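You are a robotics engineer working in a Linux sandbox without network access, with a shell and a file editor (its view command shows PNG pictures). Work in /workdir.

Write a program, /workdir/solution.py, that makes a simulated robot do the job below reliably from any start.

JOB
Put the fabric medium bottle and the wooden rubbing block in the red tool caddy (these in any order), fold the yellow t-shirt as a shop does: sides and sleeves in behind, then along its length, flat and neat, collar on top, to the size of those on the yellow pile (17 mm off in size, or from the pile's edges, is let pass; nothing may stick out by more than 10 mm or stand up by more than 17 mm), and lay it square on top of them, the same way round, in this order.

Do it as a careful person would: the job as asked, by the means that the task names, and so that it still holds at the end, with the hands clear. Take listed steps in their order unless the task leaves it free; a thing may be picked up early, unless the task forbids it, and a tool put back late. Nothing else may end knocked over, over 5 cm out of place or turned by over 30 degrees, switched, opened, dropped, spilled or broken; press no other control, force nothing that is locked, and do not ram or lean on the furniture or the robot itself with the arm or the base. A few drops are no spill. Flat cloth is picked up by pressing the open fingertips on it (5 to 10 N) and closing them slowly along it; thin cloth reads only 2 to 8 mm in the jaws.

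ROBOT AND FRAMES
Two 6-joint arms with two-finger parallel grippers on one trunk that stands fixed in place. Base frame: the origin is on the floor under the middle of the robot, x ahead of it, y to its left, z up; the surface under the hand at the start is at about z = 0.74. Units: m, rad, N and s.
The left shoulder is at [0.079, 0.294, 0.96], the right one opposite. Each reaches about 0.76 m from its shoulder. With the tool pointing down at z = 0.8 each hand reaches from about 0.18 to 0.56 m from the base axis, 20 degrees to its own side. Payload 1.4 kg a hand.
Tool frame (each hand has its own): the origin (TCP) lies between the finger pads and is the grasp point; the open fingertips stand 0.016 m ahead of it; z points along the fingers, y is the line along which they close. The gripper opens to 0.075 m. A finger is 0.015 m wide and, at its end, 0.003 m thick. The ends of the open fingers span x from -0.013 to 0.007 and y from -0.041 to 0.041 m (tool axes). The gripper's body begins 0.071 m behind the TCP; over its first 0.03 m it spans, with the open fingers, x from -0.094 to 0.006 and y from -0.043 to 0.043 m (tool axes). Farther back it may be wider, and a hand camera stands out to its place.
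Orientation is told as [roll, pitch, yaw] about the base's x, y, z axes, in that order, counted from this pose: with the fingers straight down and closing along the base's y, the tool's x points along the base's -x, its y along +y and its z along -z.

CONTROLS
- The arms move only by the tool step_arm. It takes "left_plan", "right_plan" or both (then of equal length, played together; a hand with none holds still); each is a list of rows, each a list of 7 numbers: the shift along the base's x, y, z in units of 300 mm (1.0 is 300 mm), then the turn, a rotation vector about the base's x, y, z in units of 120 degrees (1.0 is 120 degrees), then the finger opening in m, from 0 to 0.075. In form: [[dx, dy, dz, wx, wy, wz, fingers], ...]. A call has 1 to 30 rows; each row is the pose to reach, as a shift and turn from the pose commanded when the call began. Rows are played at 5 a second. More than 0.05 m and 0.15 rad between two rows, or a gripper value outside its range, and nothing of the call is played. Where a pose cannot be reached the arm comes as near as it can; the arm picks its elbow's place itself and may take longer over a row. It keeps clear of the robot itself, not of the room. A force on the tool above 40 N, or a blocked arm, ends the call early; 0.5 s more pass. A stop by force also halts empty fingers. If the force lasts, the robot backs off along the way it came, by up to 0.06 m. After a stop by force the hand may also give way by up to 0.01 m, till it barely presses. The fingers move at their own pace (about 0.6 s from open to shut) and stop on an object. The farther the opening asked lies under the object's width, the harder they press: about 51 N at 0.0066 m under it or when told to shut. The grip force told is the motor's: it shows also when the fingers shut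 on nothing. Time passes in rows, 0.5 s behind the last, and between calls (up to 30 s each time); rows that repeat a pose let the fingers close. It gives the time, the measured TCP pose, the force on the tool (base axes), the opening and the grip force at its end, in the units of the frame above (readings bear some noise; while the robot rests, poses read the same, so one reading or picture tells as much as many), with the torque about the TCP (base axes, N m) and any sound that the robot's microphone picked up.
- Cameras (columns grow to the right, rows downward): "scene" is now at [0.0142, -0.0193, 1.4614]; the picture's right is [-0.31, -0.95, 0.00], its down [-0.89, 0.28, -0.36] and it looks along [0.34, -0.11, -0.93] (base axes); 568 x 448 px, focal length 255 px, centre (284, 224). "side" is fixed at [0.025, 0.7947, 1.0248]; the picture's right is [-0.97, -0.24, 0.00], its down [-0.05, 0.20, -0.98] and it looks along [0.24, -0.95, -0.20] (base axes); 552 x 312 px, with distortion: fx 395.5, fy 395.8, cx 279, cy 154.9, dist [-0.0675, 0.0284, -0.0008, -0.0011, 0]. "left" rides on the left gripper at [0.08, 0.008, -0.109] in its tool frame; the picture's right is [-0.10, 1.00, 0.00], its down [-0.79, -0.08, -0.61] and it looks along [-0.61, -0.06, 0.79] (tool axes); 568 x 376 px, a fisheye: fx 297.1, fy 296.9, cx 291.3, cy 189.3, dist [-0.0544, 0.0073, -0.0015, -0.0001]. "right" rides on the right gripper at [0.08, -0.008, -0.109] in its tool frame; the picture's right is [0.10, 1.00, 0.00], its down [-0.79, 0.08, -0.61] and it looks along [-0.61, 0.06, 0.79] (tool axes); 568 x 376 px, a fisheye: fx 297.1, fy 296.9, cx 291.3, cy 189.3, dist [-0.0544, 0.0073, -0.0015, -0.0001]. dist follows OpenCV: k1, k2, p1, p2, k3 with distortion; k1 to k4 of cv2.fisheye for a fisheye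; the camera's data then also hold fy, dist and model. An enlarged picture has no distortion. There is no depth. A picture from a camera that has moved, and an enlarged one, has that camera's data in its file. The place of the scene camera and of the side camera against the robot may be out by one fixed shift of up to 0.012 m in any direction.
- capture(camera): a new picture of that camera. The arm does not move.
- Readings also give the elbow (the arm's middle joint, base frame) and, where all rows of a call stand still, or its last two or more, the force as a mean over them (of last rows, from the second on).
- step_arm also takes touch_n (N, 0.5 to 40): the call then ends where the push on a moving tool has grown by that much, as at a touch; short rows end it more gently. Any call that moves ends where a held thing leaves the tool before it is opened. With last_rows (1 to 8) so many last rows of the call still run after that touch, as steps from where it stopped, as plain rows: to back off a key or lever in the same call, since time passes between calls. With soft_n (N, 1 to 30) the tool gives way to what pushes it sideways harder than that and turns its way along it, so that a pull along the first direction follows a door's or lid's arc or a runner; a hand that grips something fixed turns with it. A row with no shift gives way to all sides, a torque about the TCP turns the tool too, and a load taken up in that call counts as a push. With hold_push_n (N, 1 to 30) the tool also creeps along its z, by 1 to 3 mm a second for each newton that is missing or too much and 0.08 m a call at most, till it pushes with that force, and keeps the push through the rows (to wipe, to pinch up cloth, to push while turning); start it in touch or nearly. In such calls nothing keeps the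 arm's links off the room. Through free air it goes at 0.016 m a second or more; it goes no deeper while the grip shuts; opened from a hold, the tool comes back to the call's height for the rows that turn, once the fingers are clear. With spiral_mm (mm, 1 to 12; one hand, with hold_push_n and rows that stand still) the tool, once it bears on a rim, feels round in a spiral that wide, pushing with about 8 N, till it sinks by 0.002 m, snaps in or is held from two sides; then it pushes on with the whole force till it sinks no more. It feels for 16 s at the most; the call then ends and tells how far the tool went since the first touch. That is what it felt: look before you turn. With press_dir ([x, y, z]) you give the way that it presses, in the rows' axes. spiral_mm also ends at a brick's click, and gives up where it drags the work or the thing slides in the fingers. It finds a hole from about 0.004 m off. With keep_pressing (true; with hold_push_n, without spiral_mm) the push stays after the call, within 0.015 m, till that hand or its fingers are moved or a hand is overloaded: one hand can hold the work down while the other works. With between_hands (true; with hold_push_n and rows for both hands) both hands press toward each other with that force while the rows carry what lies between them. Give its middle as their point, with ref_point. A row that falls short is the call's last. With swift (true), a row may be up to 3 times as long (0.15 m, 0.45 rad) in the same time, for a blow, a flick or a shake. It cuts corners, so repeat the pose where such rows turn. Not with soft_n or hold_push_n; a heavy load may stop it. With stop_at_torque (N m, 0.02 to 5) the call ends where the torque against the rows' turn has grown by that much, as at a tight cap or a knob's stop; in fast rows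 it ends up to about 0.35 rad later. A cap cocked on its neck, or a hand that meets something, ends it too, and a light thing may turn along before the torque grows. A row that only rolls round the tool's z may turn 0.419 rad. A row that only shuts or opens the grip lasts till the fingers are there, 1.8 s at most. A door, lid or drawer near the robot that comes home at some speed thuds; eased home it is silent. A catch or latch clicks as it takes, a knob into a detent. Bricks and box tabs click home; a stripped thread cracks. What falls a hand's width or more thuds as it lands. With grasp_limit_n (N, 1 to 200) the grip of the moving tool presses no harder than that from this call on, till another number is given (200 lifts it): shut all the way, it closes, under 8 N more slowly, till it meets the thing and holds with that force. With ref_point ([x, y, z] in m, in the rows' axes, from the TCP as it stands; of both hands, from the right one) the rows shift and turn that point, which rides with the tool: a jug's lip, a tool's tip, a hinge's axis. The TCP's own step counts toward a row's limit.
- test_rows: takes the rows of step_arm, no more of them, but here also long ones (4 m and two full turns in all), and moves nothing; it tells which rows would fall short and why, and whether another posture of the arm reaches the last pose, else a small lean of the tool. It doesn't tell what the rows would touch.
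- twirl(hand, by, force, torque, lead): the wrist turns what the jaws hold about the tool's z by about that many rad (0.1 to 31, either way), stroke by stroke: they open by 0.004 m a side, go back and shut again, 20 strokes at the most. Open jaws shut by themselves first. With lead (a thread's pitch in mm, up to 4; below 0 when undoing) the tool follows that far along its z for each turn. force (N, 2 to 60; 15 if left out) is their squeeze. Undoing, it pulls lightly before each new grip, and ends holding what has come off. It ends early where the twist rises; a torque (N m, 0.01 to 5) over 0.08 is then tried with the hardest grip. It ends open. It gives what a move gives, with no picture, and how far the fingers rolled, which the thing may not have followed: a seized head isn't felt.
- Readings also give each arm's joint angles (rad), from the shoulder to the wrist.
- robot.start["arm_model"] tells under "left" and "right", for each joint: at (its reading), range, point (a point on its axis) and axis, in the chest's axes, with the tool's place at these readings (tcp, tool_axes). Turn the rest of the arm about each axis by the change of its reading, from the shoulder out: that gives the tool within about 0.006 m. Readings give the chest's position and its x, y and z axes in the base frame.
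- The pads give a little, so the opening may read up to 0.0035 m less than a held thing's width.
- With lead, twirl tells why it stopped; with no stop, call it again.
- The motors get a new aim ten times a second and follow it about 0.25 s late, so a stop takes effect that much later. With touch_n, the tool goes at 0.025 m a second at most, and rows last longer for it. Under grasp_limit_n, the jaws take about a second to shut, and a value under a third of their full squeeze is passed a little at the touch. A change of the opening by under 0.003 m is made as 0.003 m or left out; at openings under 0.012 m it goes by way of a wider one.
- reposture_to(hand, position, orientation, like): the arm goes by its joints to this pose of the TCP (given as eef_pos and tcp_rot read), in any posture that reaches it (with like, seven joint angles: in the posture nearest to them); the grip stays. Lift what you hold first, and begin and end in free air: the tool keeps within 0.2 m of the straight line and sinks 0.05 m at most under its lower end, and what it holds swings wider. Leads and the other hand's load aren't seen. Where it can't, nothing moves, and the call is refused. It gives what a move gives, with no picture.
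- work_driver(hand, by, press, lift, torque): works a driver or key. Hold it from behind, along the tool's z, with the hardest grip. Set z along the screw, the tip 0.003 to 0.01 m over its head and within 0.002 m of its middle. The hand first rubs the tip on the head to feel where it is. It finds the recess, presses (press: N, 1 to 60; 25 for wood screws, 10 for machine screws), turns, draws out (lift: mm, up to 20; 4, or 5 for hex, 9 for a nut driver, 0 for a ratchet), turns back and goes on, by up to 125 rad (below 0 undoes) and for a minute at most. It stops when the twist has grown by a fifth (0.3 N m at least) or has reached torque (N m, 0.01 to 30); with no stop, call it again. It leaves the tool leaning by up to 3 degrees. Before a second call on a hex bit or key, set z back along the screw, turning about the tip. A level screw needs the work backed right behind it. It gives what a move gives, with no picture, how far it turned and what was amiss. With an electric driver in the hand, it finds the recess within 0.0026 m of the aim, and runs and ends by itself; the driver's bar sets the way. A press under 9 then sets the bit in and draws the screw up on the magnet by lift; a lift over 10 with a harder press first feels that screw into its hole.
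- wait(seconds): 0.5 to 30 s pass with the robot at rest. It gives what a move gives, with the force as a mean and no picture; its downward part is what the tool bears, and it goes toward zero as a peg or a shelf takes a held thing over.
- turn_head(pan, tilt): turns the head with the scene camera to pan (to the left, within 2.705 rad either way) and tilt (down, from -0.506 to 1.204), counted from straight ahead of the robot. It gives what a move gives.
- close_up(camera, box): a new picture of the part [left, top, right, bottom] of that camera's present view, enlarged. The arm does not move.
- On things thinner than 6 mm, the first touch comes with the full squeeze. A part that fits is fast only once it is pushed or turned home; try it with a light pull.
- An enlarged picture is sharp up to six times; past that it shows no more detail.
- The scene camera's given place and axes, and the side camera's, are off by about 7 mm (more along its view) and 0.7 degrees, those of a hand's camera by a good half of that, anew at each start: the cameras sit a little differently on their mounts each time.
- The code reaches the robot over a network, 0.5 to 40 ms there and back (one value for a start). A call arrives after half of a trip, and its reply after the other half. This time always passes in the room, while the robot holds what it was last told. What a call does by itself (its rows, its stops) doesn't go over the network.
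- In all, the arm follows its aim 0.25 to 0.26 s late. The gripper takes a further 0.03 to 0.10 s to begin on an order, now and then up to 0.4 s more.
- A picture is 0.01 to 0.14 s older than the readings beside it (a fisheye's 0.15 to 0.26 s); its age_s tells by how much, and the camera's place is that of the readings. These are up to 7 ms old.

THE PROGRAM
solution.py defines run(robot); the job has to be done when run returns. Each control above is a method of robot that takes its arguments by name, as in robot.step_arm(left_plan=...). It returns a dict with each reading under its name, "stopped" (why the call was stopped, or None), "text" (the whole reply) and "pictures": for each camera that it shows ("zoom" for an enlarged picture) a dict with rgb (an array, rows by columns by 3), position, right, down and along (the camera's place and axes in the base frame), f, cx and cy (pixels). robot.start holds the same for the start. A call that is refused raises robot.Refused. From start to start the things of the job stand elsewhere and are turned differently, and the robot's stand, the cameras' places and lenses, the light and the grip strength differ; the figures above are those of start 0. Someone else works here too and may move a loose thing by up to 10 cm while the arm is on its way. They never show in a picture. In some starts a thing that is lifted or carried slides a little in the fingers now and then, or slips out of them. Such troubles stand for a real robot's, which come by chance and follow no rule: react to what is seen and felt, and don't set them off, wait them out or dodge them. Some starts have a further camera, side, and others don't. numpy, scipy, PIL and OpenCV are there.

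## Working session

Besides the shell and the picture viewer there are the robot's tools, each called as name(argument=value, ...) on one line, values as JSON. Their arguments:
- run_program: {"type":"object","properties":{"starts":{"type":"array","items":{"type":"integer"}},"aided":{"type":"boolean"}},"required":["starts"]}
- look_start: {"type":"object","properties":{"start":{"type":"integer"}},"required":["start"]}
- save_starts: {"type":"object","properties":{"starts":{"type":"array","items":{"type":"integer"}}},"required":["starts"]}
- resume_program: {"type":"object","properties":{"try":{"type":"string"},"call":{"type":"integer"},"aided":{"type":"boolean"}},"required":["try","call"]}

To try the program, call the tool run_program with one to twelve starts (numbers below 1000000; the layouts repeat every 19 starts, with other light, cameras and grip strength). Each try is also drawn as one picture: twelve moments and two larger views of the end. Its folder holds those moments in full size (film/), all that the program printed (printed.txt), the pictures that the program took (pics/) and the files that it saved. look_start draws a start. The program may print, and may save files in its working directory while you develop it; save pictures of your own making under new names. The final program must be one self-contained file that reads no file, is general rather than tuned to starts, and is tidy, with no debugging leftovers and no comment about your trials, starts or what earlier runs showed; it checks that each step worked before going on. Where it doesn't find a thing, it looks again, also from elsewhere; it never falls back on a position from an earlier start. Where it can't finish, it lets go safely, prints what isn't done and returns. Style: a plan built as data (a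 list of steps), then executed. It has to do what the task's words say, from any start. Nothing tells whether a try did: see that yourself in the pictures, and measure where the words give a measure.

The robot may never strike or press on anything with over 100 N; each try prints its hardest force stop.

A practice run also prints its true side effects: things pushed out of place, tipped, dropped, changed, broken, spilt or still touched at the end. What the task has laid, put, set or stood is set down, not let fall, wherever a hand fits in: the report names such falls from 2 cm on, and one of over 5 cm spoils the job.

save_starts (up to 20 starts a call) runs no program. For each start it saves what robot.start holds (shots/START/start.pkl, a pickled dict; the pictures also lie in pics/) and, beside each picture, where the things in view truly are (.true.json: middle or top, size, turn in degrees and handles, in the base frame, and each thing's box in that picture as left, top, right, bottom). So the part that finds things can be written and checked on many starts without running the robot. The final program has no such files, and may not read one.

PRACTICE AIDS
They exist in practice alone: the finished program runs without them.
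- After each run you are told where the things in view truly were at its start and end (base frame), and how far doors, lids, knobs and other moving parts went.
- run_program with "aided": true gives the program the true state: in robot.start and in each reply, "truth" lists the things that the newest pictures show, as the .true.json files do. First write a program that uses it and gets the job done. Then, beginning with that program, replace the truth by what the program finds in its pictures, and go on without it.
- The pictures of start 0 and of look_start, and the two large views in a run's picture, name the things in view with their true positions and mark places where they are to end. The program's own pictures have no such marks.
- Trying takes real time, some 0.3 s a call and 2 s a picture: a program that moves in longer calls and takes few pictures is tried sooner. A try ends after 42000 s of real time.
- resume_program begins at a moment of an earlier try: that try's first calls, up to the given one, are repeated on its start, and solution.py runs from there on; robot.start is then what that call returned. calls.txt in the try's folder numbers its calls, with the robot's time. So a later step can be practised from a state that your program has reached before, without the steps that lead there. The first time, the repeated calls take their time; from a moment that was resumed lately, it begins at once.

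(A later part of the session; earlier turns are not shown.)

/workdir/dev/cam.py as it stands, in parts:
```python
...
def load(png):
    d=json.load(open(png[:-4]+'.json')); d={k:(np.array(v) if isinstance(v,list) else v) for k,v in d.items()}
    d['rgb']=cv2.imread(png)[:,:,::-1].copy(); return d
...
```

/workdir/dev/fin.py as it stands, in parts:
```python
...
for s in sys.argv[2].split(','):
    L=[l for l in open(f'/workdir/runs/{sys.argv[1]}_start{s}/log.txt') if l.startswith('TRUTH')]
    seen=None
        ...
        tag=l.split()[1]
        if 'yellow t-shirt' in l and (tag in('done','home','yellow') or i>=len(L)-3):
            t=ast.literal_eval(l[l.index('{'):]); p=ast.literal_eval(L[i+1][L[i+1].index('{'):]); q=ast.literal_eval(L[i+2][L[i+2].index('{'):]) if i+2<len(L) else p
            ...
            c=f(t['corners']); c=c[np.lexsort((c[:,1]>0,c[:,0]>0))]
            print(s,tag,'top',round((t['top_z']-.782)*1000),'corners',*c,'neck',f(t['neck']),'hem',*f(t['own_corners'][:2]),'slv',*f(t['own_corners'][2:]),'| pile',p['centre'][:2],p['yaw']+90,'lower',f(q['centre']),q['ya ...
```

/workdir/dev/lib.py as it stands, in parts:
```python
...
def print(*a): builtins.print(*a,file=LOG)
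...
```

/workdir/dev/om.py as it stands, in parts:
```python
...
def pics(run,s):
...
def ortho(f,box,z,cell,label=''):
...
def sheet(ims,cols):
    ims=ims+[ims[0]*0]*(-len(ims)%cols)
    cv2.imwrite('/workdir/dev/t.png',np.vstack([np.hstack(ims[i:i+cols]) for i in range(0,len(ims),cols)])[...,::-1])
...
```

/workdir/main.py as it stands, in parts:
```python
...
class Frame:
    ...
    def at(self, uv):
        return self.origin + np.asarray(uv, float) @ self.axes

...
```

View /workdir/dev/t.png

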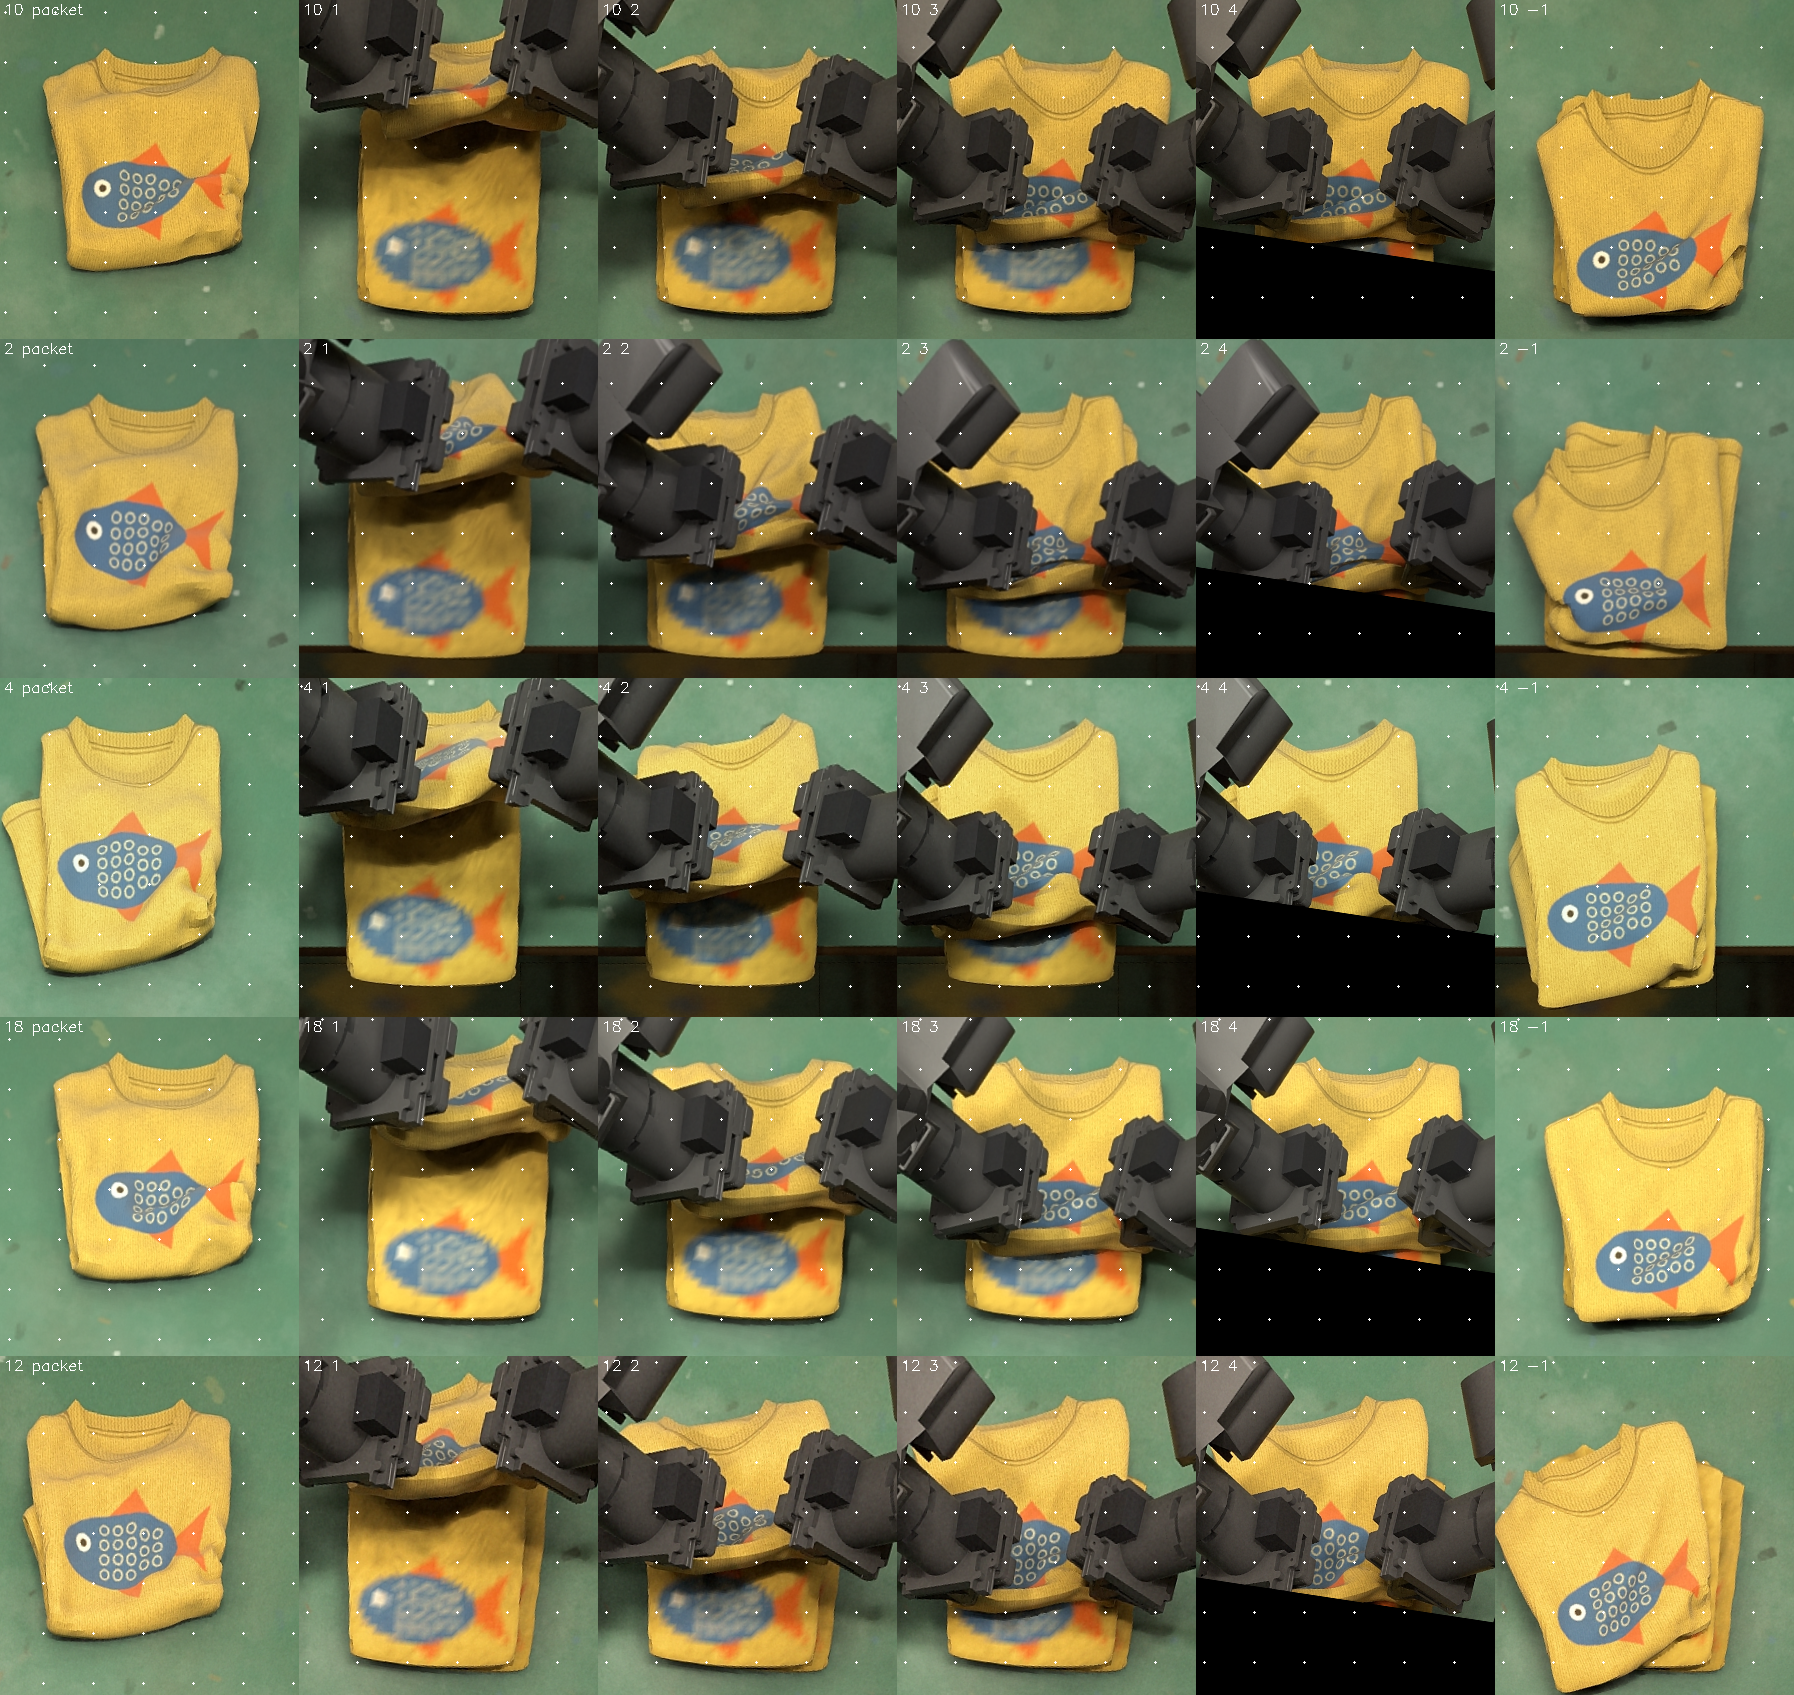

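```bash
cd /workdir; cat > dev/tr.py <<'EOF'
"""tr.py RUN starts: the true shirt at each hook, in its own frame"""
import sys,ast,numpy as np
np.set_printoptions(precision=0,suppress=True,linewidth=200)
for s in sys.argv[2].split(','):
    L=[l for l in open(f'/workdir/runs/{sys.argv[1]}_start{s}/log.txt') if l.startswith('TRUTH')]
    for i,l in enumerate(L):
        tag=l.split()[1]
        if 'yellow t-shirt' in l and tag in('strip','folded','pushed','laid','done','tidied'):
            t=ast.literal_eval(l[l.index('{'):]); c=np.array(t['corners']); c=c[np.argsort(c[:,0])]; c=np.vstack([c[:2][np.argsort(c[:2,1])],c[2:][np.argsort(c[2:,1])]])
            a=c[2:,:2].mean(0)-c[:2,:2].mean(0); a/=np.linalg.norm(a); R=np.array([a,[-a[1],a[0]]]); o=c[:,:2].mean(0)
            f=lambda x:(np.array(x)[...,:2]-o)@R.T*1000
            base=.782 if tag in('laid','done','tidied') else .74
            print(f'{s:>3} {tag:7} top {(t["top_z"]-base)*1000:3.0f} mid {(t["centre"][2]-base)*1000:3.0f} ang {np.degrees(np.arctan2(a[1],a[0])):4.0f} corners',*f(c),'neck',f(t['neck']),'hem',*f(t['own_corners'][:2]),'slv',*f(t['own_corners'][2:]))
    print()
EOF
python3 dev/tr.py 035 10,2,4,18,12; python3 dev/tr.py 034 10,2,4,18,9,12; grep -h "TRUTH done yellow" runs/035_start10/log.txt; cat shots/0/pics/000_scene.true.json | head -c 2500
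```

```text
 10 strip   top  25 mid   7 ang   -6 corners [-212.  -83.] [-212.   83.] [215. -74.] [208.  74.] neck [215.  -4.] hem [-212.   27.] [-208.  -13.] slv [126.  64.] [137. -58.]
 10 folded  top  42 mid  14 ang    5 corners [-96. -86.] [-96.  86.] [103. -86.] [90. 86.] neck [ 94. -31.] hem [16. 12.] [ 17. -34.] slv [42. 24.] [ 47. -49.]
 10 pushed  top  40 mid  14 ang    8 corners [-95. -86.] [-96.  86.] [102. -86.] [90. 86.] neck [ 93. -31.] hem [18. 11.] [ 19. -33.] slv [43. 25.] [ 48. -48.]
 10 laid    top  37 mid  11 ang   -2 corners [-87. -84.] [-96.  84.] [ 92. -96.] [91. 96.] neck [92. 13.] hem [97. 31.] [ 98. -38.] slv [45. 38.] [ 46. -21.]
 10 done    top  38 mid  11 ang   -2 corners [-92. -79.] [-106.   79.] [100. -96.] [98. 96.] neck [100.  13.] hem [104.  31.] [106. -38.] slv [52. 37.] [ 54. -21.]

  2 strip   top  21 mid   7 ang   -6 corners [-212.  -84.] [-206.   84.] [214. -87.] [203.  87.] neck [218.  -9.] hem [-201.   13.] [-210.  -23.] slv [118.  68.] [143. -62.]
  2 folded  top  41 mid  15 ang   -2 corners [-93. -86.] [-102.   86.] [102. -97.] [93. 97.] neck [108. -17.] hem [ 4. 17.] [  4. -21.] slv [ 9. 12.] [ 64. -39.]
  2 pushed  top  40 mid  14 ang    1 corners [-93. -83.] [-105.   83.] [102. -98.] [96. 98.] neck [109. -18.] hem [ 8. 18.] [  6. -19.] slv [11. 13.] [ 66. -38.]
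  2 laid    top  38 mid  13 ang   -5 corners [-84. -81.] [-107.   81.] [ 93. -88.] [98. 88.] neck [76. 44.] hem [92. 15.] [100. -29.] slv [31. 10.] [59. 11.]
  2 done    top  43 mid  12 ang   -4 corners [-102.  -83.] [-100.   83.] [ 97. -87.] [105.  87.] neck [81. 43.] hem [98. 14.] [105. -29.] slv [35.  9.] [62. 10.]

  4 strip   top  22 mid   6 ang   -6 corners [-209.  -86.] [-208.   86.] [215. -84.] [202.  84.] neck [215.  -5.] hem [-209.   18.] [-204.  -15.] slv [130.  67.] [122. -62.]
  4 folded  top  46 mid  13 ang   -7 corners [-82. -84.] [-124.   84.] [105. -87.] [100.  87.] neck [111.  -2.] hem [48. 61.] [29.  8.] slv [22. 64.] [ 25. -65.]
  4 pushed  top  44 mid  12 ang    1 corners [-88. -80.] [-123.   80.] [108. -88.] [103.  88.] neck [113.  -2.] hem [51. 62.] [30.  7.] slv [24. 63.] [ 26. -66.]
  4 pushed  top  43 mid  12 ang    2 corners [-89. -80.] [-122.   80.] [108. -88.] [102.  88.] neck [113.  -2.] hem [50. 61.] [31.  7.] slv [25. 63.] [ 27. -67.]
  4 pushed  top  43 mid  12 ang   -2 corners [-89. -80.] [-122.   80.] [109. -87.] [103.  87.] neck [114.  -1.] hem [50. 61.] [31.  7.] slv [24. 63.] [ 27. -67.]
  4 laid    top  48 mid  20 ang    2 corners [-86. -82.] [-104.   82.] [ 98. -88.] [92. 88.] neck [103.  -3.] hem [48. 68.] [ 83. -41.] slv [24. 65.] [ 20. -61.]
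  4 done    top  36 mid  10 ang    3 corners [-92. -79.] [-119.   79.] [111. -89.] [100.  89.] neck [113.  -1.] hem [64. 65.] [ 98. -46.] slv [40. 63.] [ 35. -61.]

 18 strip   top  25 mid   7 ang   -3 corners [-213.  -94.] [-205.   94.] [211. -83.] [206.  83.] neck [218.  -6.] hem [-204.   39.] [-214.  -37.] slv [115.  75.] [123. -42.]
 18 folded  top  42 mid  14 ang    4 corners [-88. -87.] [-98.  87.] [  94. -100.] [ 92. 100.] neck [103. -19.] hem [17. 40.] [  4. -46.] slv [10. 52.] [ 54. -20.]
 18 pushed  top  41 mid  13 ang    2 corners [-87. -87.] [-98.  87.] [  95. -100.] [ 90. 100.] neck [104. -19.] hem [17. 40.] [  5. -47.] slv [ 9. 50.] [ 55. -19.]
 18 laid    top  39 mid  11 ang   -0 corners [-91. -85.] [-85.  85.] [  96. -103.] [ 81. 103.] neck [96. -5.] hem [84. 46.] [103. -51.] slv [ 7. 51.] [ 48. -13.]
 18 done    top  36 mid  10 ang    1 corners [-89. -83.] [-104.   83.] [ 102. -105.] [ 91. 105.] neck [103.  -5.] hem [92. 47.] [109. -53.] slv [17. 52.] [ 55. -12.]

 12 strip   top  23 mid   7 ang   -7 corners [-210.  -84.] [-222.   84.] [212. -76.] [220.  76.] neck [211.  20.] hem [-224.   34.] [-202.   -3.] slv [133.  66.] [121. -59.]
 12 folded  top  40 mid  14 ang   -2 corners [-89. -78.] [-109.   78.] [ 103. -100.] [ 96. 100.] neck [112.  -1.] hem [-7. 40.] [35. -2.] slv [41. 45.] [ 37. -36.]
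 12 pushed  top  40 mid  14 ang    2 corners [-89. -79.] [-109.   79.] [ 102. -101.] [ 96. 101.] neck [112.  -1.] hem [-7. 41.] [35. -0.] slv [41. 46.] [ 37. -34.]
 12 laid    top  36 mid  10 ang   15 corners [-89. -76.] [-85.  76.] [ 102. -102.] [ 72. 102.] neck [106.   1.] hem [83. 52.] [ 90. -20.] slv [50. 36.] [ 41. -39.]
 12 done    top  40 mid   9 ang   15 corners [-80. -79.] [-107.   79.] [ 109. -101.] [ 78. 101.] neck [112.   6.] hem [89. 55.] [ 97. -17.] slv [56. 39.] [ 47. -37.]

 10 strip   top  27 mid   8 ang   -5 corners [-210.  -83.] [-209.   83.] [216. -83.] [203.  83.] neck [214.  -4.] hem [-213.   43.] [-208.   -3.] slv [134.  82.] [125. -36.]
 10 folded  top  41 mid  15 ang  -10 corners [-102.  -77.] [-109.   77.] [111. -83.] [100.  83.] neck [106.  -4.] hem [ 5. 58.] [15.  7.] slv [37. 76.] [ 32. -35.]
 10 pushed  top  40 mid  14 ang   -4 corners [-99. -77.] [-110.   77.] [110. -82.] [99. 82.] neck [105.  -3.] hem [ 5. 58.] [16.  7.] slv [37. 76.] [ 33. -35.]
 10 laid    top  38 mid   7 ang    1 corners [-98. -80.] [-86.  80.] [ 97. -82.] [88. 82.] neck [83. -6.] hem [57. 61.] [70.  6.] slv [35. 73.] [ 25. -37.]
 10 laid    top  38 mid   7 ang    6 corners [-100.  -80.] [-85.  80.] [ 97. -82.] [87. 82.] neck [84. -6.] hem [57. 62.] [71.  6.] slv [35. 72.] [ 25. -38.]
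 10 laid    top  38 mid   8 ang    7 corners [-99. -80.] [-85.  80.] [ 98. -82.] [86. 82.] neck [84. -6.] hem [57. 61.] [71.  5.] slv [35. 72.] [ 25. -38.]

  2 strip   top  25 mid   7 ang   -6 corners [-212.  -82.] [-200.   82.] [209. -91.] [203.  91.] neck [219.  -2.] hem [-199.    9.] [-209.  -34.] slv [122.  60.] [148. -60.]
  2 folded  top  38 mid  14 ang   -7 corners [-91. -86.] [-102.   86.] [ 95. -96.] [98. 96.] neck [107.  -7.] hem [ 6. 34.] [ -4. -21.] slv [20. 51.] [ 60. -42.]
  2 pushed  top  38 mid  14 ang   -2 corners [-91. -88.] [-105.   88.] [ 96. -93.] [101.  93.] neck [104.  -3.] hem [ 4. 36.] [ -4. -18.] slv [18. 52.] [ 60. -39.]
  2 laid    top  38 mid  11 ang   -8 corners [-86. -86.] [-92.  86.] [ 85. -93.] [93. 93.] neck [93.  8.] hem [98. 27.] [102. -29.] slv [33. 45.] [ 53. -33.]
  2 laid    top  38 mid  11 ang   -3 corners [-94. -85.] [-98.  85.] [ 95. -92.] [98. 92.] neck [86.  2.] hem [97. 20.] [ 97. -40.] slv [26. 40.] [ 45. -38.]
  2 laid    top  39 mid  12 ang   -1 corners [-93. -84.] [-100.   84.] [ 96. -93.] [97. 93.] neck [85.  3.] hem [96. 20.] [ 97. -39.] slv [24. 39.] [ 44. -38.]

  4 strip   top  24 mid   7 ang   -4 corners [-215.  -82.] [-206.   82.] [227. -71.] [194.  71.] neck [209. -19.] hem [-206.   39.] [-214.   -4.] slv [120.  86.] [121. -55.]
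  4 folded  top  40 mid  15 ang  -10 corners [-103.  -75.] [-108.   75.] [112. -82.] [99. 82.] neck [110. -12.] hem [23. 48.] [21. -1.] slv [24. 85.] [ 29. -57.]
  4 pushed  top  39 mid  14 ang   -3 corners [-102.  -75.] [-108.   75.] [110. -81.] [100.  81.] neck [109. -12.] hem [24. 50.] [23.  1.] slv [25. 87.] [ 30. -56.]
  4 laid    top  39 mid  11 ang   -7 corners [-98. -79.] [-97.  79.] [103. -83.] [92. 83.] neck [ 99. -13.] hem [74. 47.] [84. -8.] slv [22. 86.] [ 23. -59.]
  4 laid    top  45 mid  20 ang   -4 corners [-96. -79.] [-96.  79.] [103. -83.] [90. 83.] neck [100. -14.] hem [71. 45.] [82. -9.] slv [19. 84.] [ 22. -60.]
  4 laid    top  42 mid  16 ang   -2 corners [-96. -80.] [-96.  80.] [103. -82.] [89. 82.] neck [101. -13.] hem [71. 46.] [83. -8.] slv [19. 84.] [ 22. -61.]

 18 strip   top  24 mid   7 ang   -3 corners [-220.  -85.] [-211.   85.] [224. -70.] [207.  70.] neck [209. -18.] hem [-210.   29.] [-223.  -20.] slv [111.  86.] [120. -39.]
 18 folded  top  37 mid  13 ang   -4 corners [-87. -82.] [-101.   82.] [ 94. -97.] [95. 97.] neck [102. -17.] hem [24. 48.] [ 15. -36.] slv [38. 71.] [ 53. -31.]
 18 pushed  top  37 mid  13 ang    0 corners [-86. -82.] [-101.   82.] [ 93. -97.] [94. 97.] neck [102. -18.] hem [24. 48.] [ 16. -36.] slv [39. 71.] [ 53. -31.]
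 18 laid    top  34 mid   9 ang    3 corners [-95. -84.] [-87.  84.] [ 92. -99.] [89. 99.] neck [100. -19.] hem [95. 42.] [102. -61.] slv [40. 66.] [ 51. -35.]
 18 laid    top  33 mid  10 ang    1 corners [-95. -84.] [-90.  84.] [  96. -101.] [ 89. 101.] neck [100. -12.] hem [93. 48.] [108. -60.] slv [36. 69.] [ 50. -31.]
 18 laid    top  33 mid  10 ang    0 corners [-94. -84.] [-92.  84.] [ 100. -103.] [ 87. 103.] neck [ 99. -11.] hem [92. 49.] [108. -60.] slv [35. 70.] [ 50. -30.]
 18 done    top  31 mid  10 ang   -1 corners [-99. -79.] [-101.   79.] [ 109. -103.] [ 91. 103.] neck [106. -11.] hem [97. 49.] [117. -60.] slv [40. 69.] [ 57. -31.]

  9 strip   top  28 mid   8 ang   -4 corners [-198.  -86.] [-208.   86.] [214. -80.] [192.  80.] neck [209. -10.] hem [-208.   36.] [-207.  -22.] slv [118.  87.] [130. -55.]
  9 folded  top  39 mid  14 ang   -9 corners [-102.  -77.] [-107.   77.] [112. -85.] [96. 85.] neck [111. -16.] hem [-5. 55.] [-12. -23.] slv [29. 78.] [ 37. -59.]
  9 pushed  top  39 mid  14 ang    0 corners [-103.  -78.] [-108.   78.] [113. -85.] [98. 85.] neck [113. -16.] hem [-5. 54.] [-13. -22.] slv [29. 78.] [ 39. -57.]
  9 laid    top  40 mid  11 ang    0 corners [-103.  -84.] [-92.  84.] [103. -84.] [92. 84.] neck [ 98. -17.] hem [68. 56.] [ 67. -36.] slv [32. 76.] [ 30. -57.]
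  9 laid    top  39 mid  11 ang    0 corners [-104.  -83.] [-94.  83.] [105. -84.] [92. 84.] neck [102. -16.] hem [67. 57.] [ 68. -36.] slv [30. 76.] [ 30. -57.]
  9 laid    top  39 mid  11 ang    0 corners [-101.  -84.] [-93.  83.] [102. -87.] [93. 86.] neck [105. -12.] hem [68. 58.] [ 70. -34.] slv [31. 78.] [ 33. -56.]
  9 done    top  31 mid  11 ang    2 corners [-109.  -78.] [-107.   78.] [113. -84.] [103.  84.] neck [112. -15.] hem [77. 57.] [ 77. -35.] slv [42. 77.] [ 40. -56.]

 12 strip   top  24 mid   7 ang   -3 corners [-213.  -81.] [-212.   81.] [219. -79.] [205.  79.] neck [216.  -8.] hem [-214.   28.] [-212.    8.] slv [132.  90.] [132. -40.]
 12 folded  top  47 mid  17 ang   -0 corners [-92. -78.] [-107.   78.] [104. -94.] [95. 94.] neck [108. -13.] hem [-17.  37.] [22. -2.] slv [42. 67.] [ 41. -37.]
 12 pushed  top  46 mid  16 ang   -2 corners [-95. -79.] [-107.   79.] [106. -94.] [97. 94.] neck [109. -13.] hem [-18.  37.] [21. -2.] slv [44. 68.] [ 42. -36.]
 12 laid    top  37 mid  11 ang   -3 corners [-90. -83.] [-95.  83.] [ 95. -98.] [89. 98.] neck [101. -11.] hem [80. 50.] [ 92. -36.] slv [55. 68.] [ 39. -33.]
 12 laid    top  37 mid  11 ang   -5 corners [-89. -83.] [-97.  83.] [ 97. -98.] [89. 98.] neck [102. -11.] hem [81. 50.] [ 93. -37.] slv [56. 68.] [ 39. -34.]
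 12 laid    top  36 mid  11 ang   -3 corners [-89. -83.] [-96.  83.] [ 97. -98.] [89. 98.] neck [103. -10.] hem [81. 51.] [ 93. -37.] slv [56. 68.] [ 39. -33.]
 12 done    top  34 mid  11 ang   -3 corners [-92. -82.] [-106.   82.] [103. -98.] [94. 98.] neck [108. -11.] hem [85. 50.] [ 98. -37.] slv [60. 68.] [ 45. -34.]

TRUTH done yellow t-shirt {'centre': [0.335, -0.089, 0.793], 'corners': [[0.235, -0.006, 0.791], [0.242, -0.164, 0.794], [0.433, -0.189, 0.784], [0.44, 0.002, 0.784]], 'top_z': 0.82, 'own_corners': [[0.443, -0.063, 0.795], [0.442, -0.132, 0.791], [0.391, -0.055, 0.791], [0.391, -0.113, 0.793]], 'lies_open': 0.28, 'neck': [0.438, -0.081, 0.793]}
{"time_s": 0.0, "things": [{"name": "fabric medium bottle", "centre": [0.211, 0.114, 0.79], "size": [0.04, 0.04, 0.1], "yaw": -95.0, "tilt": 0, "foot_top_z": [0.74, 0.84], "box": [202, 253, 224, 273]}, {"name": "tool caddy", "top": [0.348, 0.245, 0.744], "size": [0.124, 0.184], "yaw": -90.0}, {"name": "wooden rubbing block", "centre": [0.313, 0.108, 0.757], "size": [0.042, 0.07, 0.034], "yaw": -74.0, "tilt": 0, "foot_top_z": [0.74, 0.774], "box": [197, 217, 223, 246]}, {"name": "yellow t-shirt", "centre": [0.424, -0.14, 0.742], "corners": [[0.193, 0.027, 0.742], [0.193, -0.306, 0.742], [0.539, -0.392, 0.743], [0.539, 0.112, 0.743]], "top_z": 0.748, "own_corners": [[0.193, 0.027, 0.742], [0.193, -0.306, 0.742], [0.539, -0.392, 0.743], [0.539, 0.112, 0.743]], "lies_open": 1.0, "neck": [0.627, -0.14, 0.742], "box": [192, 122, 358, 263]}, {"name": "red tool caddy", "centre": [0.348, 0.245, 0.76], "size": [0.13, 0.19, 0.04], "yaw": -90.0, "tilt": 0, "foot_top_z": [0.74, 0.78], "box": [129, 198, 190, 273]}]}
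```

```bash
cd /workdir; cat > dev/an71.py <<'EOF'
import sys; sys.path[:0]=['/workdir/dev','/workdir']
from om import *
import pickle
run=sys.argv[1]; ims=[]
for s in sys.argv[2].split(','):
    P=pics(run,s)
    fs=[p for p,e in P if e[0]=='6' and e[3:]==('close_up','scene')]+[p for p,e in P if e[0]=='7' and e[3:]==('close_up','scene')][:1]
    d=pickle.load(open(f'/workdir/runs/{run}_start{s}/state5.pkl','rb'))
    a,b=d['shirt'].at((-.225,0))
    for k,f in enumerate(fs):
        ims.append(ortho(f,(a-.27,a+.27,b-.16,b+.16),.75,.0011,f'{s} {k}'))
sheet([i[:490,:290] for i in ims],len(fs))
EOF
python3 dev/an71.py 035 10,2,4,18; cp dev/t.png dev/t1.png; python3 dev/an71.py 034 10,2,4,18,9,12; python3 - <<'EOF'
import cv2,numpy as np
im=cv2.imread('/workdir/dev/t.png'); h=490
rows=[im[i*h:(i+1)*h] for i in range(6)]
cv2.imwrite('/workdir/dev/t.png',np.vstack([np.hstack(rows[:3]),np.hstack(rows[3:])]))
EOF
```

```text
(no output)
```

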